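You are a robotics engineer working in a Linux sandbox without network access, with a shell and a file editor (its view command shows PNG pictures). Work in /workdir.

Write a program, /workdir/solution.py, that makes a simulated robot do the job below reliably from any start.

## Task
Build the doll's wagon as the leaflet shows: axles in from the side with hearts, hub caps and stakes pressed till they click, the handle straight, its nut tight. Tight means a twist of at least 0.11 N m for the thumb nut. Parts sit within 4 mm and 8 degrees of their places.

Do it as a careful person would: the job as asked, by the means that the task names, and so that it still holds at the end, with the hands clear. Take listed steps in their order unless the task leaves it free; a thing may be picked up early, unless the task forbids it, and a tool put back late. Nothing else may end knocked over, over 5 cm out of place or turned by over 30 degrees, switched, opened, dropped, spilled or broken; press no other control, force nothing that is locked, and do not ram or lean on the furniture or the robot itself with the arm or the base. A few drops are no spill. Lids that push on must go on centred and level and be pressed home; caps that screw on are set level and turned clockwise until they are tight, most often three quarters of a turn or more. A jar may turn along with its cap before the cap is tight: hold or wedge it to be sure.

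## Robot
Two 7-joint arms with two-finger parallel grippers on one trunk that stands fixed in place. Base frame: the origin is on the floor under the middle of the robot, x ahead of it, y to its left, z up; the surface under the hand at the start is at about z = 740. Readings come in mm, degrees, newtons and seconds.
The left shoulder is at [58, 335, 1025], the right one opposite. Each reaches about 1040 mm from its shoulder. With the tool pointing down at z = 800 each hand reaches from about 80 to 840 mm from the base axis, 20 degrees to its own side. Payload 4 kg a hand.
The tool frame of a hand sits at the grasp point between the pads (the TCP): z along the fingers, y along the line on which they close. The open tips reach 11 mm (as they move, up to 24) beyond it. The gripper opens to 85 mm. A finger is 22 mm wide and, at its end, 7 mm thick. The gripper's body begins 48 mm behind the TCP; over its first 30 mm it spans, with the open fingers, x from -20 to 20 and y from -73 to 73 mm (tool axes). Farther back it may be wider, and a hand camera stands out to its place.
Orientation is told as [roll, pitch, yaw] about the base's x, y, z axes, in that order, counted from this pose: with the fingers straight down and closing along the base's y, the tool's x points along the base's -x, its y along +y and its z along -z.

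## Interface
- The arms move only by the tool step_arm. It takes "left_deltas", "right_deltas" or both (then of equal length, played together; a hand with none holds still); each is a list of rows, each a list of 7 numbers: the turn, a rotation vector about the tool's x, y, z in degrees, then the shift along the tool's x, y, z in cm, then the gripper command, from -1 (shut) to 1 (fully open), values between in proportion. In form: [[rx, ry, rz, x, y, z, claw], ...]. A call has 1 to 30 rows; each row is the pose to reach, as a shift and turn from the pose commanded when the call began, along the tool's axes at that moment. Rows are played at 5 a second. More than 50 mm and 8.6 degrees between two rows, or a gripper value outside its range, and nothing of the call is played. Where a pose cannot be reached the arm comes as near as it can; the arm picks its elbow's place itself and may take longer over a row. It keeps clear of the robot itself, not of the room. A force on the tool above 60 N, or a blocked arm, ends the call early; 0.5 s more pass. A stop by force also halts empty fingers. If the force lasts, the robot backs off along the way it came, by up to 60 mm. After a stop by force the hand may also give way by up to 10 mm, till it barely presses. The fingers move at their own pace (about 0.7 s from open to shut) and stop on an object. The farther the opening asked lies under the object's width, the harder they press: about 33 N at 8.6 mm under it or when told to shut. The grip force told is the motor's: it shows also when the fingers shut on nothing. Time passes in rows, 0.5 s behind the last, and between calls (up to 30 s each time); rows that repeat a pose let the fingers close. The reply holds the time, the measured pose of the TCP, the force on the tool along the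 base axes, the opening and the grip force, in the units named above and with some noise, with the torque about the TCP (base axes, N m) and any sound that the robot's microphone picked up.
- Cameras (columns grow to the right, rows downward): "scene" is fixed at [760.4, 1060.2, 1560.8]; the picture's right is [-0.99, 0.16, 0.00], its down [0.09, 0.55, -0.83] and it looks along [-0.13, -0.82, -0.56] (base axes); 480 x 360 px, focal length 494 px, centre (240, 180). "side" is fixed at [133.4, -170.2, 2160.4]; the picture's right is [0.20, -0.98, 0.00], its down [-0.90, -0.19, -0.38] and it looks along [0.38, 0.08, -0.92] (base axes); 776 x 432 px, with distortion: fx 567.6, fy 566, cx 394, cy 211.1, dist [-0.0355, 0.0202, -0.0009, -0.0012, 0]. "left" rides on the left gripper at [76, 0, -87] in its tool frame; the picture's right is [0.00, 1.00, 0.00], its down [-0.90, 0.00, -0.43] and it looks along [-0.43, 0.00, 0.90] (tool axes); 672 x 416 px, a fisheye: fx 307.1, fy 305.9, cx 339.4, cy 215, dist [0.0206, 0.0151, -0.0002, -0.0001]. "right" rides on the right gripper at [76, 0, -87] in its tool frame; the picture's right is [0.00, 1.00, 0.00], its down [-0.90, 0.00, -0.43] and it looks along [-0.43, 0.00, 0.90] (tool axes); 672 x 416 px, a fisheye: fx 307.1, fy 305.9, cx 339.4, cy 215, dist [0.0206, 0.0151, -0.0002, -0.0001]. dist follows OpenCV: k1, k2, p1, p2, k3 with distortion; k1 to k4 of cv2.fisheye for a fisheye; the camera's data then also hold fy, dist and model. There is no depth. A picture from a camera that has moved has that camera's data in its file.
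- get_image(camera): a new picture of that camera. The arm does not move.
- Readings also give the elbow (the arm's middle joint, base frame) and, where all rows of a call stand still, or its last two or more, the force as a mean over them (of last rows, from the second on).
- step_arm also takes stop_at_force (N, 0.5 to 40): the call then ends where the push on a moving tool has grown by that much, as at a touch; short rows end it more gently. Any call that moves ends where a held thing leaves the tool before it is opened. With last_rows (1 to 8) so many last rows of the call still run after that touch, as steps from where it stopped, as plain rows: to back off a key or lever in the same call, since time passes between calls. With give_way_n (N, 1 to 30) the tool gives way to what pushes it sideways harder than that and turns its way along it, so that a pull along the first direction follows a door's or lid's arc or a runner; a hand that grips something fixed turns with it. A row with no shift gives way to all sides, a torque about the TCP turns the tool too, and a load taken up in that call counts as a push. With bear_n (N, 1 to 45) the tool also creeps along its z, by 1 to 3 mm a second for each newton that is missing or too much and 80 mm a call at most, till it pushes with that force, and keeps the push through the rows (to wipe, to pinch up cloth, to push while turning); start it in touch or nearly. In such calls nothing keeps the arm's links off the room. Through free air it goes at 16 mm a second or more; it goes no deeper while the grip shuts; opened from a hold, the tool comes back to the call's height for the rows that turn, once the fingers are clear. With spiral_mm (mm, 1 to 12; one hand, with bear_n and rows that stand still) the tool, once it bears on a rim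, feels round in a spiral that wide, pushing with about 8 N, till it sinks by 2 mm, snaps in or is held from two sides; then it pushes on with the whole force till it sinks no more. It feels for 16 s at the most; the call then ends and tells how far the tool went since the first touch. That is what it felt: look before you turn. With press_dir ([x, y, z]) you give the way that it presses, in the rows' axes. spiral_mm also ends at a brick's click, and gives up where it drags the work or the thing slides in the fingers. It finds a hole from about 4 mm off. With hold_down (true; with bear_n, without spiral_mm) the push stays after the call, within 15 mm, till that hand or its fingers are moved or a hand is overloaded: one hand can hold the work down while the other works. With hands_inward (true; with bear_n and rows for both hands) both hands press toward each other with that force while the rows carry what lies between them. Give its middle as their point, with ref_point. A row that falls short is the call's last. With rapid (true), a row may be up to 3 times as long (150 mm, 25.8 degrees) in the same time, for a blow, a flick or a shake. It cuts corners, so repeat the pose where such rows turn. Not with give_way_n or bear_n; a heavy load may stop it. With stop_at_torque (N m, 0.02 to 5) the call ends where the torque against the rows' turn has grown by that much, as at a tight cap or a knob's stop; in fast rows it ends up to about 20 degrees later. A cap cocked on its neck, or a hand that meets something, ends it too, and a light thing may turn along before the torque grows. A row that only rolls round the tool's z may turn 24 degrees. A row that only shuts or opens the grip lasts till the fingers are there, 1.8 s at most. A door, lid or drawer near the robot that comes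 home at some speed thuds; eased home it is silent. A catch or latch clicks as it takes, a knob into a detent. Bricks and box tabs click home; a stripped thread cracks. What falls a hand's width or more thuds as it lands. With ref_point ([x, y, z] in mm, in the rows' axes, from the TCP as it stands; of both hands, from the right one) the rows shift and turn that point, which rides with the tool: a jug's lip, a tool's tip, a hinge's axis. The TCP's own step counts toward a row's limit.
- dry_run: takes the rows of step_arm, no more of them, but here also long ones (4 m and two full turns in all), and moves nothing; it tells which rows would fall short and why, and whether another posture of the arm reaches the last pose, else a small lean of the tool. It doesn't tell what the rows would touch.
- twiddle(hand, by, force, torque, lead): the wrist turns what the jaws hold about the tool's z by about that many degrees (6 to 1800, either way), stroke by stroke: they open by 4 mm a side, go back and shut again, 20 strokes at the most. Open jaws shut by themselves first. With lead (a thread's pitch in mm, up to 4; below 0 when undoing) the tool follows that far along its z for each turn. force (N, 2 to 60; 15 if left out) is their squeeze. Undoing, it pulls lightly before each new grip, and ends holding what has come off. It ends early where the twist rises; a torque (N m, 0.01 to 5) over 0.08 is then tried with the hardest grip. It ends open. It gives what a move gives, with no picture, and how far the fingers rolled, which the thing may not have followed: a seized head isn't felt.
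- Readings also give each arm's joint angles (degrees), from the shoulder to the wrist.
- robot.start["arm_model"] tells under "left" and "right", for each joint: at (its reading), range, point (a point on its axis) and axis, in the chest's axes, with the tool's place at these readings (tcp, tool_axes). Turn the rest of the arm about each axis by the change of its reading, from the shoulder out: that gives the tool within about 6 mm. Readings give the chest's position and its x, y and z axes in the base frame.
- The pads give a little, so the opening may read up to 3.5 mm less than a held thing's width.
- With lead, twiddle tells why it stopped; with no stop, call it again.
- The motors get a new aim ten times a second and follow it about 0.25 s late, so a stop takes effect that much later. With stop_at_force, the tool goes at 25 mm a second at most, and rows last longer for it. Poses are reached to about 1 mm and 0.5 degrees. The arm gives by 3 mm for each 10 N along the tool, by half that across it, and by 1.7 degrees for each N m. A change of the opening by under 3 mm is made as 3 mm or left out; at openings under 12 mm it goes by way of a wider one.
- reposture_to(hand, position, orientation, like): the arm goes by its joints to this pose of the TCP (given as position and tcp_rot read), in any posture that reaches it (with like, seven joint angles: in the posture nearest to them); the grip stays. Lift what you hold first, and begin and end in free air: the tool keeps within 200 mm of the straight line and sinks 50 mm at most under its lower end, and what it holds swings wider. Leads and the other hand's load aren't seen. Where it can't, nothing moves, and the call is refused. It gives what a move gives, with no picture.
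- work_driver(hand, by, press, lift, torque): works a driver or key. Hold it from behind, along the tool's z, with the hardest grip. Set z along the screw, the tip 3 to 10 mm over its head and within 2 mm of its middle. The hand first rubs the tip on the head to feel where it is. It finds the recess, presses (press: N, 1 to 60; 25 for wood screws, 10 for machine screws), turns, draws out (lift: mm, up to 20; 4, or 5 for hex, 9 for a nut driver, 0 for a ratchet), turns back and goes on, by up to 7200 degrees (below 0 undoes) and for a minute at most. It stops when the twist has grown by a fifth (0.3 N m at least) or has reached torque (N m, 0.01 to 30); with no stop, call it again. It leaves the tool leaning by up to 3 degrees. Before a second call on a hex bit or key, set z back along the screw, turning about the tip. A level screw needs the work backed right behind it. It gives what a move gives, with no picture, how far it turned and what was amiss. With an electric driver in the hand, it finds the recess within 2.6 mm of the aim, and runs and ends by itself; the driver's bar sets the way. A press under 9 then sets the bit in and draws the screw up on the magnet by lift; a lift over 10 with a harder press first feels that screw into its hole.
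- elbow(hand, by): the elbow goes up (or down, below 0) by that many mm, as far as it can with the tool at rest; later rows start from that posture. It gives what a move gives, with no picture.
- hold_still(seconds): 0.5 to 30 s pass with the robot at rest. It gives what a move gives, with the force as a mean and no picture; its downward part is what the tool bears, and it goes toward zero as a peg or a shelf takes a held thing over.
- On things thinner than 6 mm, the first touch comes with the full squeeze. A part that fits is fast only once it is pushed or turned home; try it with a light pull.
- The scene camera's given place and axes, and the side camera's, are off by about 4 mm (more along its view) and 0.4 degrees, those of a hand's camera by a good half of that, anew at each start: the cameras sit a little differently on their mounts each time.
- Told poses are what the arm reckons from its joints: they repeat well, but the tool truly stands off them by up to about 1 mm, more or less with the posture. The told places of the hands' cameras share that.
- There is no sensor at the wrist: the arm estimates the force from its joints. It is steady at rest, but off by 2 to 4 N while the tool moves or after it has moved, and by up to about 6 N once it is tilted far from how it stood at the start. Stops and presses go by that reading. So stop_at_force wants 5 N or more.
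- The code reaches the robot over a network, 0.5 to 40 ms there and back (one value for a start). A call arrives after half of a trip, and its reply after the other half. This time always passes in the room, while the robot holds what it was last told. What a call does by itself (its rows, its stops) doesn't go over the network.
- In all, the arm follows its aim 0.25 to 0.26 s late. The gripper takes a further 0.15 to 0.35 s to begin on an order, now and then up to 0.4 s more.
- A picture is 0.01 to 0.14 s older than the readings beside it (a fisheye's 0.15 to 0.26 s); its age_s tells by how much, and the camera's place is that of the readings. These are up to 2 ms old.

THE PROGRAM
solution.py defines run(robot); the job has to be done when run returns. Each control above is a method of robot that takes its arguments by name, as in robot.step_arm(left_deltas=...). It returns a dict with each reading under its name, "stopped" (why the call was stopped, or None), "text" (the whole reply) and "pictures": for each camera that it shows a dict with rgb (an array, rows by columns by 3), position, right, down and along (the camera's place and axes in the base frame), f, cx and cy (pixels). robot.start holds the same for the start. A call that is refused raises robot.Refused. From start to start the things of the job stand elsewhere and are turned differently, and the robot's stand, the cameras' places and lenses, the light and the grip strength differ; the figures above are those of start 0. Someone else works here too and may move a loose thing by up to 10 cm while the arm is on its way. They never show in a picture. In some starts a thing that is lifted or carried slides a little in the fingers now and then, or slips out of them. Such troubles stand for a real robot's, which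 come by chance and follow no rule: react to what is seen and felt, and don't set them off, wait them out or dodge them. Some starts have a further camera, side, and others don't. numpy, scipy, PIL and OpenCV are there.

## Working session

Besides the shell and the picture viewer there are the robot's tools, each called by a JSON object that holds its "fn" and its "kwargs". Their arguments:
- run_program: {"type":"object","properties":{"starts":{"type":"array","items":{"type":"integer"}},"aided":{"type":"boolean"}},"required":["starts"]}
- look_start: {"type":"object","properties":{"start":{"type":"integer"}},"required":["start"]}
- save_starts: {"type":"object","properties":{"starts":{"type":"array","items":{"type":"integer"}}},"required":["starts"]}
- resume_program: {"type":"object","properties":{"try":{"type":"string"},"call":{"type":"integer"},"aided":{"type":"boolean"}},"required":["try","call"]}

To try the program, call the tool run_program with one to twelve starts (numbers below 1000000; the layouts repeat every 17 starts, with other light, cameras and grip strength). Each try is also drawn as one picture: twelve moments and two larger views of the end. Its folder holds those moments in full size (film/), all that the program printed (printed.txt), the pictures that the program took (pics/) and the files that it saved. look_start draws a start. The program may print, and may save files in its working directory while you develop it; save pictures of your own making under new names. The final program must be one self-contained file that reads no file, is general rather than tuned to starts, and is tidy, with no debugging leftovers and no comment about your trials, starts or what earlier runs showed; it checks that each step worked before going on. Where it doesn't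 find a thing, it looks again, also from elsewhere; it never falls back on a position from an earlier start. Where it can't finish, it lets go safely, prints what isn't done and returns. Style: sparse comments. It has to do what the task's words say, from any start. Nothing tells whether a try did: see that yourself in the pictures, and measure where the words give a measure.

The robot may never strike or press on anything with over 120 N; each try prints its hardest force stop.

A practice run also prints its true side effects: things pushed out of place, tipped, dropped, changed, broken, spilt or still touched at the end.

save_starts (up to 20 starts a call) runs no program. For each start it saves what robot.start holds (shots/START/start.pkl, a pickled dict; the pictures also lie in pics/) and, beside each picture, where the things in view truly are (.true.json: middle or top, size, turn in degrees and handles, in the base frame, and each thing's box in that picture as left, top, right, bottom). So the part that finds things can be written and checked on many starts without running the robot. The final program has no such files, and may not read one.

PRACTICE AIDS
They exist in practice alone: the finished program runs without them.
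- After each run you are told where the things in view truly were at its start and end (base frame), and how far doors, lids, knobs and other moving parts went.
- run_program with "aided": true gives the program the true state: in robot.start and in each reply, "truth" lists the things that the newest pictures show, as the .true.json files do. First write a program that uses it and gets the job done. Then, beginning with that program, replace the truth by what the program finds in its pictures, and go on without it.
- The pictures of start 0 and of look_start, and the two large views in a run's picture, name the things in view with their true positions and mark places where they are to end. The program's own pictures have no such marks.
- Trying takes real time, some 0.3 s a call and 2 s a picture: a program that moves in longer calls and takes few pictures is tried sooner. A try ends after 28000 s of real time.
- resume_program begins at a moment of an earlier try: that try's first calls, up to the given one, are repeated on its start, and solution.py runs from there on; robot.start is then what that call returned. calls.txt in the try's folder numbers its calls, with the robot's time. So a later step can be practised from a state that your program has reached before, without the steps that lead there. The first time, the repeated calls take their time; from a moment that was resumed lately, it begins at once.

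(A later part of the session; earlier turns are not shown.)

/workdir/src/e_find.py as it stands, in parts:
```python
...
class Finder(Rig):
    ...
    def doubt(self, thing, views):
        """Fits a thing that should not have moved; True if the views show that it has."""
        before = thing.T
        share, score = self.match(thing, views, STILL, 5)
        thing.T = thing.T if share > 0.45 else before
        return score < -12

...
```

{"fn": "run_program", "kwargs": {"starts": [0,5,9,11,12,14,15,16], "aided": true}}

```text
start 0: the program ran to its end; ended at 2225 s after 1200 calls; force stops 0; side effects: none; picture: runs/045_start0/film.png
truly, at the start (base frame, mm): doll wagon body middle [614.0, -65.0, 768.0], turned 93.0 degrees; wagon axle middle [657.0, 260.0, 761.0], turned -174.0 degrees; wagon wheel middle [468.0, 244.0, 774.0], turned -74.0 degrees; wagon wheel middle [491.0, 168.0, 774.0], turned -74.0 degrees; wagon axle middle [701.0, 264.0, 761.0], turned -174.0 degrees; wagon wheel middle [522.0, 260.0, 774.0], turned -74.0 degrees; wagon wheel middle [544.0, 183.0, 774.0], turned -74.0 degrees; long side rail middle [481.0, -10.0, 745.0], turned 82.0 degrees; short end rail middle [764.0, -351.0, 745.0], turned 170.0 degrees; long side rail middle [535.0, -422.0, 745.0], turned 41.0 degrees; short end rail middle [796.0, -465.0, 745.0], turned 66.0 degrees; wagon handle middle [627.0, -285.0, 744.0], turned -21.0 degrees; hub cap middle [792.0, 281.0, 746.0], turned -40.0 degrees; hub cap middle [789.0, 204.0, 746.0], turned 96.0 degrees; corner stake middle [659.0, 120.0, 748.0], turned -23.0 degrees; corner stake middle [495.0, -133.0, 748.0], turned -82.0 degrees
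truly, at the end (base frame, mm): doll wagon body middle [526.0, -110.0, 768.0], turned 0.0 degrees; wagon axle middle [611.0, 91.0, 765.0], turned 168.0 degrees; wagon wheel middle [552.0, -48.0, 782.0], turned 0.0 degrees; wagon wheel middle [491.0, 168.0, 774.0], turned -74.0 degrees; wagon axle middle [552.0, -110.0, 783.0], turned -179.0 degrees; wagon wheel middle [611.0, 103.0, 768.0], turned -114.0 degrees; wagon wheel middle [544.0, 183.0, 774.0], turned -74.0 degrees; long side rail middle [311.0, 31.0, 745.0], turned 60.0 degrees; short end rail middle [764.0, -351.0, 745.0], turned 170.0 degrees; long side rail middle [535.0, -422.0, 745.0], turned 41.0 degrees; short end rail middle [796.0, -465.0, 745.0], turned 66.0 degrees; wagon handle middle [627.0, -285.0, 744.0], turned -21.0 degrees; hub cap middle [792.0, 281.0, 746.0], turned -40.0 degrees; hub cap middle [789.0, 204.0, 746.0], turned 96.0 degrees; corner stake middle [659.0, 120.0, 748.0], turned -23.0 degrees; corner stake middle [409.0, -348.0, 748.0], turned -122.0 degrees
front axle: something slipped from the left hand
rear axle: the wheel is not where it was
rear axle: the wheel is nowhere to be seen
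rear axle: the wheel is nowhere to be seen
rear axle: the wheel is nowhere to be seen
rear axle: the wheel is nowhere to be seen
rear axle: the wheel is nowhere to be seen
rear axle: the wheel is nowhere to be seen
rear axle: the wheel is nowhere to be seen
left: ['rear axle', 'second front wheel'] 2197

start 5: the program ran to its end; ended at 2911 s after 1392 calls; force stops 0; side effects: none; picture: runs/045_start5/film.png
truly, at the start (base frame, mm): doll wagon body middle [605.0, -51.0, 768.0], turned 90.0 degrees; wagon axle middle [749.0, 267.0, 761.0], turned -178.0 degrees; wagon wheel middle [487.0, 293.0, 774.0], turned -84.0 degrees; wagon wheel middle [495.0, 214.0, 774.0], turned -84.0 degrees; wagon axle middle [793.0, 268.0, 761.0], turned -178.0 degrees; wagon wheel middle [543.0, 299.0, 774.0], turned -84.0 degrees; wagon wheel middle [550.0, 219.0, 774.0], turned -84.0 degrees; long side rail middle [602.0, -350.0, 745.0], turned -3.0 degrees; short end rail middle [467.0, -173.0, 745.0], turned -138.0 degrees; long side rail middle [608.0, -462.0, 745.0], turned -148.0 degrees; short end rail middle [809.0, -360.0, 745.0], turned 2.0 degrees; wagon handle middle [657.0, -232.0, 744.0], turned -4.0 degrees; hub cap middle [342.0, 69.0, 746.0], turned 155.0 degrees; hub cap middle [612.0, 120.0, 746.0], turned -139.0 degrees; corner stake middle [491.0, 85.0, 748.0], turned -146.0 degrees; corner stake middle [506.0, -283.0, 748.0], turned 35.0 degrees
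truly, at the end (base frame, mm): doll wagon body middle [507.0, -73.0, 782.0], turned 76.0 degrees; wagon axle middle [516.0, -47.0, 767.0], turned 76.0 degrees; wagon wheel middle [423.0, -153.0, 768.0], turned -104.0 degrees; wagon wheel middle [547.0, -184.0, 768.0], turned 76.0 degrees; wagon axle middle [487.0, -169.0, 767.0], turned 76.0 degrees; wagon wheel middle [452.0, -32.0, 768.0], turned -104.0 degrees; wagon wheel middle [576.0, -62.0, 768.0], turned -104.0 degrees; long side rail middle [459.0, -97.0, 827.0], turned -104.0 degrees; short end rail middle [478.0, -191.0, 837.0], turned 166.0 degrees; long side rail middle [539.0, -116.0, 827.0], turned 76.0 degrees; short end rail middle [519.0, -22.0, 837.0], turned 166.0 degrees; wagon handle middle [541.0, 71.0, 784.0], turned 78.0 degrees; hub cap middle [410.0, -150.0, 767.0], turned -104.0 degrees; hub cap middle [439.0, -28.0, 767.0], turned 76.0 degrees; corner stake middle [519.0, -202.0, 826.0], turned 60.0 degrees; corner stake middle [560.0, -33.0, 826.0], turned -59.0 degrees
front axle: something slipped from the left hand
rear axle: injected
turning the wagon over: the stake is not where it was
thumb nut: the wagon is not where it was
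thumb nut: the handle is not where it was
thumb nut: the handle is not where it was
left: [] 2884

start 9: the program ran to its end; ended at 1968 s after 1044 calls; force stops 0; side effects: none; picture: runs/045_start9/film.png
truly, at the start (base frame, mm): doll wagon body middle [587.0, -76.0, 768.0], turned 89.0 degrees; wagon axle middle [673.0, 170.0, 761.0], turned -176.0 degrees; wagon wheel middle [549.0, 201.0, 774.0], turned -95.0 degrees; wagon wheel middle [542.0, 122.0, 774.0], turned -95.0 degrees; wagon axle middle [717.0, 174.0, 761.0], turned -176.0 degrees; wagon wheel middle [605.0, 197.0, 774.0], turned -95.0 degrees; wagon wheel middle [598.0, 117.0, 774.0], turned -95.0 degrees; long side rail middle [566.0, -486.0, 745.0], turned 3.0 degrees; short end rail middle [751.0, -363.0, 745.0], turned -87.0 degrees; long side rail middle [595.0, -442.0, 745.0], turned 0.0 degrees; short end rail middle [873.0, -391.0, 745.0], turned 86.0 degrees; wagon handle middle [677.0, -310.0, 744.0], turned -81.0 degrees; hub cap middle [420.0, 129.0, 746.0], turned -39.0 degrees; hub cap middle [862.0, 179.0, 746.0], turned -38.0 degrees; corner stake middle [690.0, -165.0, 748.0], turned 90.0 degrees; corner stake middle [908.0, -387.0, 748.0], turned 80.0 degrees
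truly, at the end (base frame, mm): doll wagon body middle [524.0, -136.0, 768.0], turned 20.0 degrees; wagon axle middle [673.0, 170.0, 761.0], turned -176.0 degrees; wagon wheel middle [549.0, 201.0, 774.0], turned -95.0 degrees; wagon wheel middle [471.0, 16.0, 768.0], turned -163.0 degrees; wagon axle middle [463.0, 39.0, 763.0], turned -123.0 degrees; wagon wheel middle [605.0, 197.0, 774.0], turned -95.0 degrees; wagon wheel middle [598.0, 117.0, 774.0], turned -95.0 degrees; long side rail middle [566.0, -486.0, 745.0], turned 3.0 degrees; short end rail middle [751.0, -363.0, 745.0], turned -87.0 degrees; long side rail middle [595.0, -442.0, 745.0], turned 0.0 degrees; short end rail middle [873.0, -391.0, 745.0], turned 86.0 degrees; wagon handle middle [677.0, -310.0, 744.0], turned -81.0 degrees; hub cap middle [420.0, 129.0, 746.0], turned -39.0 degrees; hub cap middle [862.0, 179.0, 746.0], turned -38.0 degrees; corner stake middle [690.0, -165.0, 748.0], turned 90.0 degrees; corner stake middle [908.0, -387.0, 748.0], turned 80.0 degrees
front axle: something slipped from the left hand
front axle: the wheel is nowhere to be seen
front axle: the wheel is nowhere to be seen
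front axle: the wheel is nowhere to be seen
front axle: the wheel is nowhere to be seen
front axle: the wheel is nowhere to be seen
front axle: the wheel is nowhere to be seen
front axle: the wheel is nowhere to be seen
left: ['front axle', 'rear axle'] 1943

start 11: the program ran to its end; ended at 1668 s after 825 calls; force stops 0; side effects: none; picture: runs/045_start11/film.png
truly, at the start (base frame, mm): doll wagon body middle [582.0, -157.0, 768.0], turned 90.0 degrees; wagon axle middle [692.0, 185.0, 761.0], turned 168.0 degrees; wagon wheel middle [546.0, 224.0, 774.0], turned -99.0 degrees; wagon wheel middle [534.0, 145.0, 774.0], turned -99.0 degrees; wagon axle middle [735.0, 176.0, 761.0], turned 168.0 degrees; wagon wheel middle [601.0, 216.0, 774.0], turned -99.0 degrees; wagon wheel middle [589.0, 137.0, 774.0], turned -99.0 degrees; long side rail middle [870.0, -474.0, 745.0], turned -101.0 degrees; short end rail middle [691.0, -238.0, 745.0], turned -82.0 degrees; long side rail middle [548.0, -533.0, 745.0], turned -10.0 degrees; short end rail middle [729.0, -388.0, 745.0], turned -97.0 degrees; wagon handle middle [483.0, -398.0, 744.0], turned -11.0 degrees; hub cap middle [557.0, 38.0, 746.0], turned 33.0 degrees; hub cap middle [676.0, -127.0, 746.0], turned 39.0 degrees; corner stake middle [642.0, -404.0, 748.0], turned 158.0 degrees; corner stake middle [800.0, -403.0, 748.0], turned -55.0 degrees
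truly, at the end (base frame, mm): doll wagon body middle [455.0, -131.0, 768.0], turned 180.0 degrees; wagon axle middle [552.0, -145.0, 784.0], turned 179.0 degrees; wagon wheel middle [552.0, -208.0, 782.0], turned 1.0 degrees; wagon wheel middle [552.0, -194.0, 782.0], turned 0.0 degrees; wagon axle middle [429.0, -131.0, 783.0], turned 0.0 degrees; wagon wheel middle [428.0, -193.0, 782.0], turned 0.0 degrees; wagon wheel middle [430.0, -67.0, 782.0], turned 0.0 degrees; long side rail middle [870.0, -474.0, 745.0], turned -101.0 degrees; short end rail middle [691.0, -238.0, 745.0], turned -82.0 degrees; long side rail middle [548.0, -533.0, 745.0], turned -10.0 degrees; short end rail middle [729.0, -388.0, 745.0], turned -97.0 degrees; wagon handle middle [483.0, -398.0, 744.0], turned -11.0 degrees; hub cap middle [557.0, 38.0, 746.0], turned 33.0 degrees; hub cap middle [676.0, -127.0, 746.0], turned 39.0 degrees; corner stake middle [642.0, -404.0, 748.0], turned 158.0 degrees; corner stake middle [800.0, -403.0, 748.0], turned -55.0 degrees
front axle: something slipped from the left hand
front axle: the wheel is nowhere to be seen
front axle: the wheel is nowhere to be seen
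front axle: the wheel is nowhere to be seen
rear axle: the axle is not where it was
rear axle: injected
rear axle: the axle does not slide home
second rear wheel: the wheel cannot be taken
second rear wheel: the wheel is not where it was
halt troubles 1668

start 12: the program ran to its end; ended at 2568 s after 1199 calls; force stops 0; side effects: none; picture: runs/045_start12/film.png
truly, at the start (base frame, mm): doll wagon body middle [655.0, -101.0, 768.0], turned 90.0 degrees; wagon axle middle [699.0, 207.0, 761.0], turned -179.0 degrees; wagon wheel middle [532.0, 195.0, 774.0], turned -73.0 degrees; wagon wheel middle [555.0, 118.0, 774.0], turned -73.0 degrees; wagon axle middle [743.0, 208.0, 761.0], turned -179.0 degrees; wagon wheel middle [586.0, 211.0, 774.0], turned -73.0 degrees; wagon wheel middle [609.0, 135.0, 774.0], turned -73.0 degrees; long side rail middle [645.0, -387.0, 745.0], turned 0.0 degrees; short end rail middle [541.0, -286.0, 745.0], turned -105.0 degrees; long side rail middle [766.0, -512.0, 745.0], turned -140.0 degrees; short end rail middle [597.0, -536.0, 745.0], turned 149.0 degrees; wagon handle middle [706.0, -333.0, 744.0], turned 5.0 degrees; hub cap middle [553.0, -103.0, 746.0], turned -32.0 degrees; hub cap middle [762.0, 43.0, 746.0], turned -166.0 degrees; corner stake middle [803.0, -25.0, 748.0], turned 74.0 degrees; corner stake middle [795.0, -277.0, 748.0], turned -28.0 degrees
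truly, at the end (base frame, mm): doll wagon body middle [453.0, -139.0, 782.0], turned 68.0 degrees; wagon axle middle [421.0, -231.0, 767.0], turned -112.0 degrees; wagon wheel middle [479.0, -254.0, 768.0], turned -112.0 degrees; wagon wheel middle [522.0, -138.0, 768.0], turned 68.0 degrees; wagon axle middle [464.0, -115.0, 767.0], turned -112.0 degrees; wagon wheel middle [360.0, -207.0, 768.0], turned 68.0 degrees; wagon wheel middle [404.0, -91.0, 768.0], turned 68.0 degrees; long side rail middle [479.0, -188.0, 827.0], turned -111.0 degrees; short end rail middle [472.0, -92.0, 837.0], turned -22.0 degrees; long side rail middle [401.0, -157.0, 827.0], turned 68.0 degrees; short end rail middle [408.0, -253.0, 837.0], turned -22.0 degrees; wagon handle middle [508.0, -1.0, 784.0], turned 70.0 degrees; hub cap middle [347.0, -202.0, 767.0], turned 68.0 degrees; hub cap middle [391.0, -86.0, 767.0], turned -112.0 degrees; corner stake middle [447.0, -269.0, 826.0], turned 83.0 degrees; corner stake middle [433.0, -76.0, 826.0], turned -66.0 degrees
front axle: something slipped from the left hand
front axle: the fingers missed the body
rear axle: injected
front rail: the short rail is not where it was
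left: [] 2545

start 14: the program ran to its end; ended at 2534 s after 1261 calls; force stops 0; side effects: none; picture: runs/045_start14/film.png
truly, at the start (base frame, mm): doll wagon body middle [658.0, -17.0, 768.0], turned 88.0 degrees; wagon axle middle [620.0, 273.0, 761.0], turned -171.0 degrees; wagon wheel middle [455.0, 236.0, 774.0], turned -76.0 degrees; wagon wheel middle [474.0, 158.0, 774.0], turned -76.0 degrees; wagon axle middle [663.0, 280.0, 761.0], turned -171.0 degrees; wagon wheel middle [509.0, 249.0, 774.0], turned -76.0 degrees; wagon wheel middle [528.0, 172.0, 774.0], turned -76.0 degrees; long side rail middle [548.0, -257.0, 745.0], turned -2.0 degrees; short end rail middle [753.0, -341.0, 745.0], turned -6.0 degrees; long side rail middle [532.0, -412.0, 745.0], turned -13.0 degrees; short end rail middle [870.0, -336.0, 745.0], turned -106.0 degrees; wagon handle middle [462.0, -96.0, 744.0], turned 1.0 degrees; hub cap middle [714.0, 166.0, 746.0], turned 80.0 degrees; hub cap middle [708.0, -209.0, 746.0], turned 166.0 degrees; corner stake middle [830.0, 315.0, 748.0], turned 176.0 degrees; corner stake middle [850.0, 274.0, 748.0], turned -9.0 degrees
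truly, at the end (base frame, mm): doll wagon body middle [485.0, -123.0, 782.0], turned 80.0 degrees; wagon axle middle [492.0, -98.0, 767.0], turned 80.0 degrees; wagon wheel middle [406.0, -208.0, 768.0], turned -101.0 degrees; wagon wheel middle [428.0, -86.0, 768.0], turned -100.0 degrees; wagon axle middle [470.0, -220.0, 767.0], turned -101.0 degrees; wagon wheel middle [554.0, -109.0, 768.0], turned -100.0 degrees; wagon wheel middle [532.0, -231.0, 768.0], turned 79.0 degrees; long side rail middle [519.0, -166.0, 827.0], turned -101.0 degrees; short end rail middle [462.0, -243.0, 837.0], turned -10.0 degrees; long side rail middle [438.0, -150.0, 827.0], turned -101.0 degrees; short end rail middle [495.0, -72.0, 837.0], turned 170.0 degrees; wagon handle middle [511.0, 22.0, 784.0], turned 80.0 degrees; hub cap middle [415.0, -83.0, 767.0], turned 80.0 degrees; hub cap middle [392.0, -205.0, 767.0], turned -101.0 degrees; corner stake middle [421.0, -236.0, 826.0], turned 79.0 degrees; corner stake middle [535.0, -81.0, 826.0], turned 94.0 degrees
front axle: something slipped from the left hand
rear axle: injected
turning the wagon over: the stake is not where it was
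left: [] 2507

start 15: the program ran to its end; ended at 2920 s after 1538 calls; force stops 0; side effects: none; picture: runs/045_start15/film.png
truly, at the start (base frame, mm): doll wagon body middle [643.0, 60.0, 768.0], turned 95.0 degrees; wagon axle middle [659.0, 331.0, 761.0], turned -178.0 degrees; wagon wheel middle [528.0, 437.0, 774.0], turned -107.0 degrees; wagon wheel middle [505.0, 361.0, 774.0], turned -107.0 degrees; wagon axle middle [703.0, 332.0, 761.0], turned -178.0 degrees; wagon wheel middle [582.0, 421.0, 774.0], turned -107.0 degrees; wagon wheel middle [559.0, 345.0, 774.0], turned -107.0 degrees; long side rail middle [865.0, -311.0, 745.0], turned -137.0 degrees; short end rail middle [670.0, -183.0, 745.0], turned -167.0 degrees; long side rail middle [450.0, -42.0, 745.0], turned -25.0 degrees; short end rail middle [473.0, -216.0, 745.0], turned 32.0 degrees; wagon handle middle [450.0, 163.0, 744.0], turned 132.0 degrees; hub cap middle [751.0, 222.0, 746.0], turned -136.0 degrees; hub cap middle [563.0, 249.0, 746.0], turned -100.0 degrees; corner stake middle [480.0, -9.0, 748.0], turned -153.0 degrees; corner stake middle [577.0, 231.0, 748.0], turned -84.0 degrees
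truly, at the end (base frame, mm): doll wagon body middle [489.0, -111.0, 782.0], turned 79.0 degrees; wagon axle middle [495.0, -86.0, 767.0], turned 79.0 degrees; wagon wheel middle [556.0, -99.0, 768.0], turned -101.0 degrees; wagon wheel middle [408.0, -196.0, 768.0], turned -101.0 degrees; wagon axle middle [471.0, -208.0, 767.0], turned -101.0 degrees; wagon wheel middle [532.0, -221.0, 768.0], turned -101.0 degrees; wagon wheel middle [430.0, -74.0, 768.0], turned -101.0 degrees; long side rail middle [441.0, -138.0, 827.0], turned 79.0 degrees; short end rail middle [464.0, -231.0, 837.0], turned 168.0 degrees; long side rail middle [523.0, -154.0, 827.0], turned -102.0 degrees; short end rail middle [498.0, -61.0, 837.0], turned -12.0 degrees; wagon handle middle [518.0, 34.0, 784.0], turned 80.0 degrees; hub cap middle [417.0, -71.0, 767.0], turned 79.0 degrees; hub cap middle [394.0, -193.0, 767.0], turned 79.0 degrees; corner stake middle [423.0, -223.0, 826.0], turned -70.0 degrees; corner stake middle [505.0, -240.0, 826.0], turned -72.0 degrees
front axle: something slipped from the left hand
rear axle: the wheel is not on the axle
rear axle: injected
front hub cap: the fingers missed the cap
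left: [] 2896

start 16: the program ran to its end; ended at 1137 s after 565 calls; force stops 0; side effects: wg axle is still touched; picture: runs/045_start16/film.png
truly, at the start (base frame, mm): doll wagon body middle [621.0, -39.0, 768.0], turned 99.0 degrees; wagon axle middle [644.0, 296.0, 761.0], turned -179.0 degrees; wagon wheel middle [504.0, 309.0, 774.0], turned -122.0 degrees; wagon wheel middle [461.0, 242.0, 774.0], turned -122.0 degrees; wagon axle middle [688.0, 297.0, 761.0], turned -179.0 degrees; wagon wheel middle [551.0, 280.0, 774.0], turned -122.0 degrees; wagon wheel middle [509.0, 212.0, 774.0], turned -122.0 degrees; long side rail middle [627.0, -352.0, 745.0], turned 0.0 degrees; short end rail middle [742.0, -255.0, 745.0], turned -101.0 degrees; long side rail middle [550.0, -477.0, 745.0], turned -51.0 degrees; short end rail middle [745.0, -492.0, 745.0], turned -82.0 degrees; wagon handle middle [503.0, -267.0, 744.0], turned 8.0 degrees; hub cap middle [817.0, 360.0, 746.0], turned -169.0 degrees; hub cap middle [463.0, -19.0, 746.0], turned 96.0 degrees; corner stake middle [480.0, -59.0, 748.0], turned 85.0 degrees; corner stake middle [526.0, -300.0, 748.0], turned -154.0 degrees
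truly, at the end (base frame, mm): doll wagon body middle [527.0, -149.0, 768.0], turned 0.0 degrees; wagon axle middle [527.0, -164.0, 924.0], turned -157.0 degrees; wagon wheel middle [554.0, 182.0, 768.0], turned 172.0 degrees; wagon wheel middle [461.0, 242.0, 774.0], turned -122.0 degrees; wagon axle middle [562.0, 234.0, 766.0], turned 175.0 degrees; wagon wheel middle [547.0, 282.0, 774.0], turned -123.0 degrees; wagon wheel middle [556.0, 196.0, 768.0], turned -8.0 degrees; long side rail middle [627.0, -352.0, 745.0], turned 0.0 degrees; short end rail middle [742.0, -255.0, 745.0], turned -101.0 degrees; long side rail middle [550.0, -477.0, 745.0], turned -51.0 degrees; short end rail middle [745.0, -492.0, 745.0], turned -82.0 degrees; wagon handle middle [503.0, -267.0, 744.0], turned 8.0 degrees; hub cap middle [817.0, 360.0, 746.0], turned -169.0 degrees; hub cap middle [463.0, -19.0, 746.0], turned 96.0 degrees; corner stake middle [329.0, -49.0, 748.0], turned 152.0 degrees; corner stake middle [526.0, -300.0, 748.0], turned -154.0 degrees
front axle: something slipped from the left hand
front axle: the axle sits askew in the fingers
front axle: the axle sits askew in the fingers
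front axle: the axle sits askew in the fingers
front axle: the wheel is not where it was
front axle: the wheel is not where it was
front axle: the fingers missed the axle
front axle: the wheel is not on the axle
left: ['front axle', 'rear axle'] 1120
```

```bash
cd /workdir; cat > tr <<'EOF'
#!/bin/bash
# tr run from to : trace between call numbers
./lg $1 'fit#|TROUBLE|> |FORCE|STEP|INJ|left the' 999 | awk -v a=$2 -v b=$3 '{n=substr($1,2)+0} n>=a && n<=b' | grep -v "${SKIP:-doubt.*ok}" | sed -e "s/\['.*'\([a-z_]*:[0-9]*\)', '\([a-z_]*:[0-9]*\)'\]/\1 \2/; s/^\[\([0-9]*\) [0-9]*s\]/\1/; s/{'stop_at_force': \([0-9]*\)}/f\1/; s/stopped in//; s/(.* hand): //" | cut -c1-${W:-150} | head -${H:-40}
EOF
chmod +x tr; for s in 0 9 11 16; do n=$(grep -m1 INJECT runs/045_start$s/log.txt | cut -c2- | cut -d' ' -f1); echo "== $s $n"; H=$([ $s = 9 ] && echo 8 || echo 26) ./tr 045_start$s $((n+1)) 9999; done
```

```text
== 0 156
158 TROUBLE something slipped from the left hand grip:756 play:738
158 > tidy_up
158 > locate wheel [532. 18.2 857.2]
165 fit#21 recognise wheel ok moved [-31.8 47.9 -83.2] at [500.2 66.1 774. ] true-[-1 2 -6] tilt90
165 > locate axle [532.1 81.7 854.7]
171 fit#25 recognise axle ok moved [-33.2 -11. -93.7] at [498.9 70.7 761. ] true-[ 3 13 6] tilt89
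171 STEP front axle
175 fit#26 see_body body on - q=0.88 ok moved [ 0.3 -0.4 0. ] [-0. 0. 0.1] true-[-1 0 0] yaw0.1 tilt180
175 > take left axle [700.9 263.5 761. ] slant 65 at [ 21.3 -0. -92. ] open 20 pen 0.5
181 fit#27 reach axle on - q=0.96 ok moved [-0.6 1.2 0. ] [-0. -0. -0.] true-[ 1 -1 0] tilt90
194 fit#28 <genexpr> wheel on - q=0.95 ok moved [-0.6 1.5 -0. ] [0. 0.6 0.4] true-[0 0 0] tilt90
194 fit#29 in_hand axle 2 snug final [-0.1 0.5 0.2] q=0.85/0.66 gain -53 snug [-0. 0.3 0.3] slid [-0.5 0.3 0.2] 7.1 was true-[ 1 0 -1] now true-[1 0 0
212 fit#31 in_hand axle 2 snug final [-0.4 -0.2 0.4] q=0.84/0.85 gain 1 snug [-0.4 -0.2 0.4] slid [-0.6 -0.2 0.8] -0.8 was true-[1 0 0] now true-[1 0 
216 fit#32 reach body on - q=0.76 ok moved [ 0. -0.1 0. ] [-0. -0. -0.] true-[ 0 -1 0] yaw0.2 tilt180
220 > insert left axle [553.4 76.3 813.6]
233 > push_home left 
248 fit#33 see_body body on - q=0.90 ok moved [ 0.7 -0.2 0. ] [-0. 0. 0.2] true-[0 0 0] yaw0.0 tilt180
248 fit#34 sits axle on body q=0.92 ok moved [-0.3 -0.6 0.4] [ 0.9 -0. -0.2] true-[ 0 0 -1] tilt90
248 fit#35 sits wheel on body q=0.95 ok moved [0. 0.4 1.7] [-0.2 -0.1 0.4] true-[0 0 1] tilt90
248 STEP rear axle
251 fit#36 see_body body on - q=0.90 ok moved [0.1 0.2 0. ] [-0. 0. 0.1] true-[0 0 0] yaw-0.1 tilt180
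251 > take left axle [498.9 70.7 761. ] slant 75 at [ 21. -0. -112.7] open 20 pen 0.8
259 fit#37 reach axle on - q=0.73 ok moved [ 0.8 -0.2 -0. ] [ 0. -0. 0.1] true-[ 2 13 6] tilt89
278 fit#38 <genexpr> wheel on - q=0.03 FAIL moved [ 0.7 -6.3 -0. ] [-0. 0. 0.] true-[-10 100 0] tilt90
278 fit#39 <genexpr> wheel on - q=0.06 FAIL moved [-12.9 18.4 0. ] [-0. -0.2 -1.3] true-[-10 100 0] tilt90
278 TROUBLE the wheel is not where it was fit_axle:1672 wheel_on_axle:1658
== 9 119
121 TROUBLE something slipped from the left hand grip:756 play:738
121 > tidy_up
121 > locate wheel [483.8 -16.2 855.9]
131 fit#17 recognise wheel ok propped moved [125.7 168.4 -83. ] at [609.4 152.1 772.8] true-[-11 -35 1] tilt90
140 fit#18 recognise wheel FAIL propped moved [0. 0. 0.] at [609.4 152.1 772.8] true-[-11 -35 1] tilt90
168 fit#19 recognise wheel ok propped moved [351.9 13.9 -2.6] at [961.3 166.1 770.2] true-[-356 31 4] tilt90
177 fit#21 recognise wheel FAIL propped moved [0. 0. 0.] at [961.3 166.1 770.2] true-[-356 31 4] tilt90
185 fit#23 recognise wheel ok propped moved [-337.7 -19.2 2.1] at [623.6 146.9 772.3] true-[-26 -30 2] tilt90
== 11 121
123 TROUBLE something slipped from the left hand grip:756 play:738
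123 > tidy_up
123 > locate wheel [529. -41.3 856.9]
133 fit#18 recognise wheel FAIL moved [0. 0. 0.] at [529. -41.3 856.9] true-[ 1 47 -89] tilt70
161 fit#19 recognise wheel ok moved [ 235.9 -636.8 -82.9] at [ 765. -678.1 774. ] true-[-235 684 -6] tilt70
170 fit#20 recognise wheel FAIL moved [0. 0. 0.] at [ 765. -678.1 774. ] true-[-235 684 -6] tilt70
178 fit#22 recognise wheel FAIL moved [0. 0. 0.] at [ 765. -678.1 774. ] true-[-235 684 -6] tilt70
188 fit#23 recognise wheel FAIL moved [0. 0. 0.] at [ 765. -678.1 774. ] true-[-235 684 -6] tilt70
198 fit#24 recognise wheel FAIL moved [0. 0. 0.] at [ 765. -678.1 774. ] true-[-235 684 -6] tilt70
227 fit#25 recognise wheel FAIL moved [0. 0. 0.] at [ 765. -678.1 774. ] true-[-235 684 -6] tilt70
235 fit#26 recognise wheel FAIL moved [0. 0. 0.] at [ 765. -678.1 774. ] true-[-235 684 -6] tilt70
244 fit#27 recognise wheel FAIL moved [0. 0. 0.] at [ 765. -678.1 774. ] true-[-235 684 -6] tilt70
244 TROUBLE the wheel is nowhere to be seen g:2129 locate:1048
244 > tidy_up
244 > locate wheel [ 765. -678.1 774. ]
251 fit#28 recognise wheel FAIL moved [0. 0. 0.] at [ 765. -678.1 774. ] true-[-235 684 -6] tilt70
281 fit#29 recognise wheel FAIL moved [0. 0. 0.] at [ 765. -678.1 774. ] true-[-235 684 -6] tilt70
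289 fit#31 recognise wheel FAIL moved [0. 0. 0.] at [ 765. -678.1 774. ] true-[-235 684 -6] tilt70
299 fit#32 recognise wheel FAIL moved [0. 0. 0.] at [ 765. -678.1 774. ] true-[-235 684 -6] tilt70
309 fit#33 recognise wheel FAIL moved [0. 0. 0.] at [ 765. -678.1 774. ] true-[-235 684 -6] tilt70
338 fit#34 recognise wheel FAIL moved [0. 0. 0.] at [ 765. -678.1 774. ] true-[-235 684 -6] tilt70
347 fit#35 recognise wheel FAIL moved [0. 0. 0.] at [ 765. -678.1 774. ] true-[-235 684 -6] tilt70
355 fit#36 recognise wheel FAIL moved [0. 0. 0.] at [ 765. -678.1 774. ] true-[-235 684 -6] tilt70
355 TROUBLE the wheel is nowhere to be seen g:2129 locate:1048
355 > tidy_up
355 > locate wheel [ 765. -678.1 774. ]
== 16 149
151 TROUBLE something slipped from the left hand grip:756 play:738
151 > tidy_up
151 > locate wheel [531. -22.7 855.9]
164 fit#20 recognise wheel FAIL moved [0. 0. 0.] at [531. -22.7 855.9] true-[ 3 56 -88] tilt110
193 fit#21 recognise wheel FAIL moved [0. 0. 0.] at [531. -22.7 855.9] true-[ 3 56 -88] tilt110
202 fit#23 recognise wheel FAIL moved [0. 0. 0.] at [531. -22.7 855.9] true-[ 3 56 -88] tilt110
211 fit#24 recognise wheel FAIL moved [0. 0. 0.] at [531. -22.7 855.9] true-[ 3 56 -88] tilt110
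218 fit#26 recognise wheel ok propped moved [-26.8 216.7 -89. ] at [504.3 194. 766.9] true-[-43 48 7] tilt90
224 fit#27 recognise wheel ok moved [ 0.1 10. 1.1] at [504.3 204. 768. ] true-[-43 38 6] tilt90
224 > locate axle [530.8 40.7 853.8]
232 fit#29 recognise axle ok moved [ 2.8 6.5 -89.5] at [533.6 47.3 764.3] true-[0 0 1] tilt78
232 STEP front axle
239 fit#30 see_body body on - q=0.87 ok moved [ 0.2 -0.1 0. ] [-0. 0. 0.1] true-[0 1 0] yaw-0.1 tilt180
239 > take left axle [533.6 47.3 764.3] slant 68 at [ 21.4 0. -90.2] open 20 pen 0.4
245 fit#31 reach axle on - q=0.81 ok moved [-0.3 -0.2 -0. ] [0. 0. 0.1] true-[1 0 1] tilt78
259 fit#32 <genexpr> wheel on - q=0.84 ok moved [ 0.6 0.1 -0. ] [-0.1 -0.4 -0.1] true-[0 0 0] tilt90
259 fit#33 in_hand axle 2 snug final [-0.3 0.3 2.1] q=0.73/0.72 gain -3 snug [-0.5 0.2 2.2] slid [-0.3 0.2 2.7] -1.7 was true-[1 0 0] now true-[0 0 0]
276 TROUBLE the axle sits askew in the fingers _ih:2050 in_hand:1565
276 fit#35 in_hand axle 2 SLID final [0. 0. 0.] q=0.13/0.24 gain 27 snug [ 0. -0.2 0. ] slid [-6.1 -0. 13.2] -9.6 was true-[ 0 -1 -1] now true-[ 0 -1 
276 > tidy_up
277 STEP front axle
281 fit#36 see_body body on - q=0.87 ok moved [ 0.8 -0.4 0. ] [-0. 0. 0.1] true-[0 1 0] yaw-0.2 tilt180
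292 TROUBLE the axle sits askew in the fingers _ih:2050 in_hand:1565
292 fit#38 in_hand axle 2 SLID final [0. 0. 0.] q=0.16/0.28 gain 28 snug [-0.1 -0.1 0. ] slid [-6.7 0. 13.2] -9.5 was true-[ 1 0 -1] now true-[ 1 0 -1
292 > tidy_up
293 STEP front axle
```

```bash
cd /workdir && ls && wc -l src/*.py && cat src/e_find.py
```

```text
__pycache__
build.sh
dev
lg
mk
pics
runs
shots
solution.py
src
src_proto
start0
tb
tr
v
view.py
   159 src/a_geom.py
   346 src/b_vision.py
   128 src/c_arm.py
   254 src/d_rig.py
   213 src/e_find.py
   316 src/f_handle.py
   588 src/g_build.py
    14 src/z_run.py
  2018 total


# ---------------------------------------------------------------- finding the parts

KIT = {"body": 1, "rack": 1, "cradle": 1, "long rail": 2, "short rail": 2, "handle": 1, "nut": 1, "cap": 2}
FLATS = ("long rail", "short rail", "handle")
CROSSING = [{"wheel", "axle"}] + [{"stake", kind} for kind in FLATS]


def guesses(thing):
    """Poses to start a fit from: an axle may be farther along its own line, a wheel may lean in its slot."""
    if thing.kind == "wheel" and thing.on is None and abs(thing.T[2, 2]) < 0.1:
        foot, across = thing.middle() - 28 * Z, unit(np.cross(Z, thing.T[:3, 2]))
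        return [thing.T] + [about(foot + h * Z, turn(across * a)) @ thing.T for a in (-17, 17) for h in (0, 46)]
    return [thing.T @ shift(0, 0, z) for z in ((0, -6, 6, -12, 12, -18, 18) if thing.kind == "axle" else [0])]


def nearest(views, thing):
    return sorted(views, key=lambda view: norm(view.pose()[:2, 3] - thing.middle()[:2]))[:6]


def apart(thing, T, rivals):
    centres = put(T, [s.centre for s in thing.solids])
    return all(s.distance(put(inv(R), centres)).min() > 1 for s, R in rivals)


def lies_plainly(thing):
    return any(abs(put(T, thing.centre)[2] + TABLE - thing.middle()[2]) < 2 and abs(abs(T[2, 2]) - abs(thing.T[2, 2])) < 0.12
               for T, *_ in LIES[thing.kind])


class Finder(Rig):
    """Keeps track of where the things are."""

    def of(self, *kinds):
        return [t for t in self.things if t.kind in kinds]

    def match(self, thing, views, give=FLAT, reach=8, beside=None):
        """Fits a thing, with one `beside` it, to the views; returns the share of its outline that matched and a score."""
        hits, count = fit({thing: give, **({beside: STILL} if beside else {})}, views, self.scene(), reach)[0]
        return hits / max(count, 15), 1.7 * hits - 0.7 * count

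    def match_best(self, thing, poses, views, *how):
        """The same from the best of several first guesses."""
        results = [(self.match(thing, views, *how), thing.T) for thing.T in poses]
        result, thing.T = max(results, key=lambda result: result[0][1])
        return result

    def check(self, thing, views, give=FLAT, reach=10, least=0.5):
        """Fits a thing to the views; where they do not show it, it keeps its pose and False is returned."""
        before = thing.T
        if self.match(thing, views, give, reach)[0] < least:
            thing.T = before
            return False
        return True

    def doubt(self, thing, views):
        """Fits a thing that should not have moved; True if the views show that it has."""
        before = thing.T
        share, score = self.match(thing, views, STILL, 5)
        thing.T = thing.T if share > 0.45 else before
        return score < -12

    def candidates(self, thing, lie, views, low, high, floor=0.0):
        """Poses in which the views seem to show the thing, where no other thing is known to be, the best first."""
        T, colours, yaws = lie
        pieces = [(s, T @ inv(thing.pose()) @ P) for t in {thing, *self.load(thing)} for s, P in t.pieces()]
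        pieces += [(s, P) for kind, P in CONTENTS.get(thing.kind, []) for s in SHAPES[kind]]
        known = [t for t in self.scene() if not t.rides(thing)]
        rivals = [p for t in known if {t.kind, thing.kind} not in CROSSING for p in t.pieces()]
        for score, P in search(pieces, colours, yaws, views, low, high, known, floor):
            if score > 0.3 and apart(thing, P @ T, rivals):
                rivals += [(s, P @ T) for s in thing.solids]
                yield P @ T

    def rest(self, thing, views):
        """Fits a loose thing as it lies on the table or, if that cannot be, propped up on something."""
        result, flat = self.match_best(thing, guesses(thing), views), thing.T
        others = [p for t in self.scene() for p in t.pieces()
                  if not t.rides(thing) and t.kind not in CONTENTS and {t.kind, thing.kind} != {"wheel", "axle"}]
        sunk = thing.kind not in FLATS and separation(thing.pieces(), others, 0) < -2
        odd = sunk or not lies_plainly(thing)
        if len(views) > 1 and (odd or result[0] < 0.75):
            freed = [self.match(thing, views, FREE, reach) for reach in (14, 6)][-1]
            better = freed[0] > result[0] + 0.15 and self.possible(thing)
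            result, thing.T = (freed, thing.T) if odd or better else (result, flat)
            for _ in range(6 * sunk):
                thing.T = shift(0, 0, 1.0 * (separation(thing.pieces(), others + TOP.pieces(), 0) < -1)) @ thing.T
        thing.propped = not lies_plainly(thing)
        return result

    def possible(self, thing):
        """Whether a loose thing can lie so: not afloat, not in the table and not in another of its kind."""
        own = [p for t in self.load(thing) for p in t.pieces()]
        alike = [p for t in self.scene() if t.kind == thing.kind and t is not thing for p in t.pieces()]
        return apart(thing, thing.T, alike) and (lies_plainly(thing) or separation(own, TOP.pieces(), 0) > -3
                                                 and separation(own, self.clutter(thing), 4) < 4)

    def likely(self, thing, views, low, high, count):
        """So many candidates for each way that a thing may lie: on the table, on a rail or on the wagon."""
        floors = [0, 10] if thing.kind == "stake" else [0]
        if self.body.T[2, 3] > TABLE + 50 and thing is not self.body:
            floors.append(DECK)
        return [T for lie in LIES[thing.kind] for floor in floors
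                for T in itertools.islice(self.candidates(thing, lie, views, low, high, floor), count)]

    def recognise(self, thing, views, spot, radius, count=3):
        """Gives a loose thing the pose near a spot that suits the views best; False if none does."""
        low, high = np.maximum(spot[:2] - radius, self.low - 60), np.minimum(spot[:2] + radius, self.high + 60)
        poses = [thing.T] + self.likely(thing, views, low, np.maximum(high, low), count)
        best = -np.inf, thing.T, thing.propped
        for thing.T in poses:
            share, score = self.rest(thing, nearest(views, thing))
            score *= 0.85 if thing.propped else 1
            if share > 0.5 and score > best[0] and self.possible(thing):
                best = score, thing.T, thing.propped
        _, thing.T, thing.propped = best
        return best[0] > 0

    def watch(self, spot, count=2, distance=260):
        """Pictures of a spot from above, from different sides."""
        views, idle = [], sorted(self.idle(), key=lambda hand: norm(hand.shoulder - spot))
        for hand, yaw in itertools.product(idle, (60, 150, 300, 240, 20)):
            if len(views) < count:
                stances = [(heading(spot - hand.shoulder) + hand.side * (yaw + a), tilt)
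                           for tilt in (10, -10, 30, -25) for a in (0, 20, -20)]
                views += filter(None, [self.look_at(hand, spot, distance, stances, 0.2)])
        return views

    def sweep(self, offset):
        """Pictures from above, each hand's of its half of the table."""
        places = [(430, 360, 20), (770, 350, 20), (680, 110, 40), (420, 110, 100)]
        stances = [(turned, tilt) for tilt in (15, 5, -8, -20) for turned in (0, 25, -20, 50)]
        views = [self.look_at(hand, np.array([x - offset, self.middle + (y + offset) * hand.side, TABLE]), 340,
                              [((yaw + offset + a) * hand.side, b) for a, b in stances])
                 for hand in self.idle() for x, y, yaw in places]
        return [v for v in views if v]

    def hints(self, thing):
        """Spots where a thing may be: where it was last, then whatever looks like it on the table."""
        yield np.r_[thing.middle()[:2], TABLE + 10]
        for offset in (0, 70):
            views = self.sweep(offset)
            if self.recognise(thing, views, self.body.middle(), 900, 5):
                yield thing.middle()
            yield from [put(T, thing.centre) for T in self.likely(thing, views, self.low, self.high, 1)]

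    def locate(self, thing):
        thing.lost = True
        for spot in self.hints(thing):
            views = self.watch(spot)
            for other in self.scene()[:-1]:
                near = other.on is None and other.kind not in ("block", *CONTENTS) and norm((other.middle() - spot)[:2]) < 130
                if near and self.doubt(other, views):
                    self.recognise(other, views, other.middle(), 40)
            if self.recognise(thing, views, spot, 170):
                there = thing.middle()
                if norm((there - spot)[:2]) < 60 or self.recognise(thing, self.watch(there), there, 40):
                    thing.lost = False
                    return
        raise Trouble(f"the {thing.kind} is nowhere to be seen")

    def find_block(self):
        views = [View(h, self.robot.start["pictures"][h.name], self.hands) for h in self.hands]
        block = Thing("block", shift())
        for x, y, yaw in ((680, 110, 30), (720, 50, 60), (640, 180, 0)):
            views += filter(None, [self.look_at(h, np.array([x, y * h.side - 60, TABLE]), 380, [(yaw * h.side, 0)])
                                   for h in self.hands])
            for block.T in self.candidates(block, LIES["block"][0], views, (620, -400), (860, 250)):
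                if self.match(block, views[2:])[0] > 0.3:
                    return block, views
        raise Trouble("the work place is not in view")

    def survey(self):
        """Finds all things and, from them, how the cameras sit on the hands."""
        self.things, self.fixed = [], [TRUNK]
        block, views = self.find_block()
        self.things.append(block)
        self.fixed.append(furniture(block))
        self.middle = block.T[1, 3]
        self.low, self.high = np.array([200, self.middle - 520]), np.array([980, self.middle + 560])
        for offset in (0, 70):
            views += self.sweep(offset)
            for kind, count in KIT.items():
                found = self.candidates(Thing(kind, shift()), LIES[kind][0], views, self.low, self.high)
                for T in itertools.islice(found, count - len(self.of(kind))):
                    self.things += [Thing(kind, T)] + [Thing(k, T @ P) for k, P in CONTENTS.get(kind, [])]
            missing = [kind for kind, count in KIT.items() if len(self.of(kind)) < count]
            if not missing:
                break
        else:
            raise Trouble(f"not found: {', '.join(missing)}")
        self.body = self.of("body")[0]
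        marks = dict.fromkeys(self.of("body", "block", "cap", *FLATS), FLAT)
        for hand in (self.right, self.left):
            s = hand.side
            for yaw, tilt in ((110, -15), (190, 30), (260, -10)):
                stances = [(s * (yaw + a), tilt * b) for b in (1, 0.5, 0) for a in (0, -25, 25)]
                views += filter(None, [self.look_at(hand, self.body.middle() + (-30, 30 * s, 0), 230, stances)])
            fit(marks, [v for v in views[2:] if v.hand is hand], self.scene(), tune=True)
        for thing in self.things:
            if thing.kind in FLATS:
                self.recognise(thing, nearest(views[2:], thing), thing.middle(), 30)
            else:
                self.match(thing, nearest(views[2:], thing), *[(2, 2, 0, 0, 0, 2), 4] * (thing.kind == "wheel"))
        for _ in CORNERS:
            stake = Thing("stake", self.body.T)
            self.things.append(stake)
            stake.lost = True
            if self.recognise(stake, views[2:], self.body.middle(), 900, 5):
                stake.lost = False
            else:
                self.locate(stake)
```

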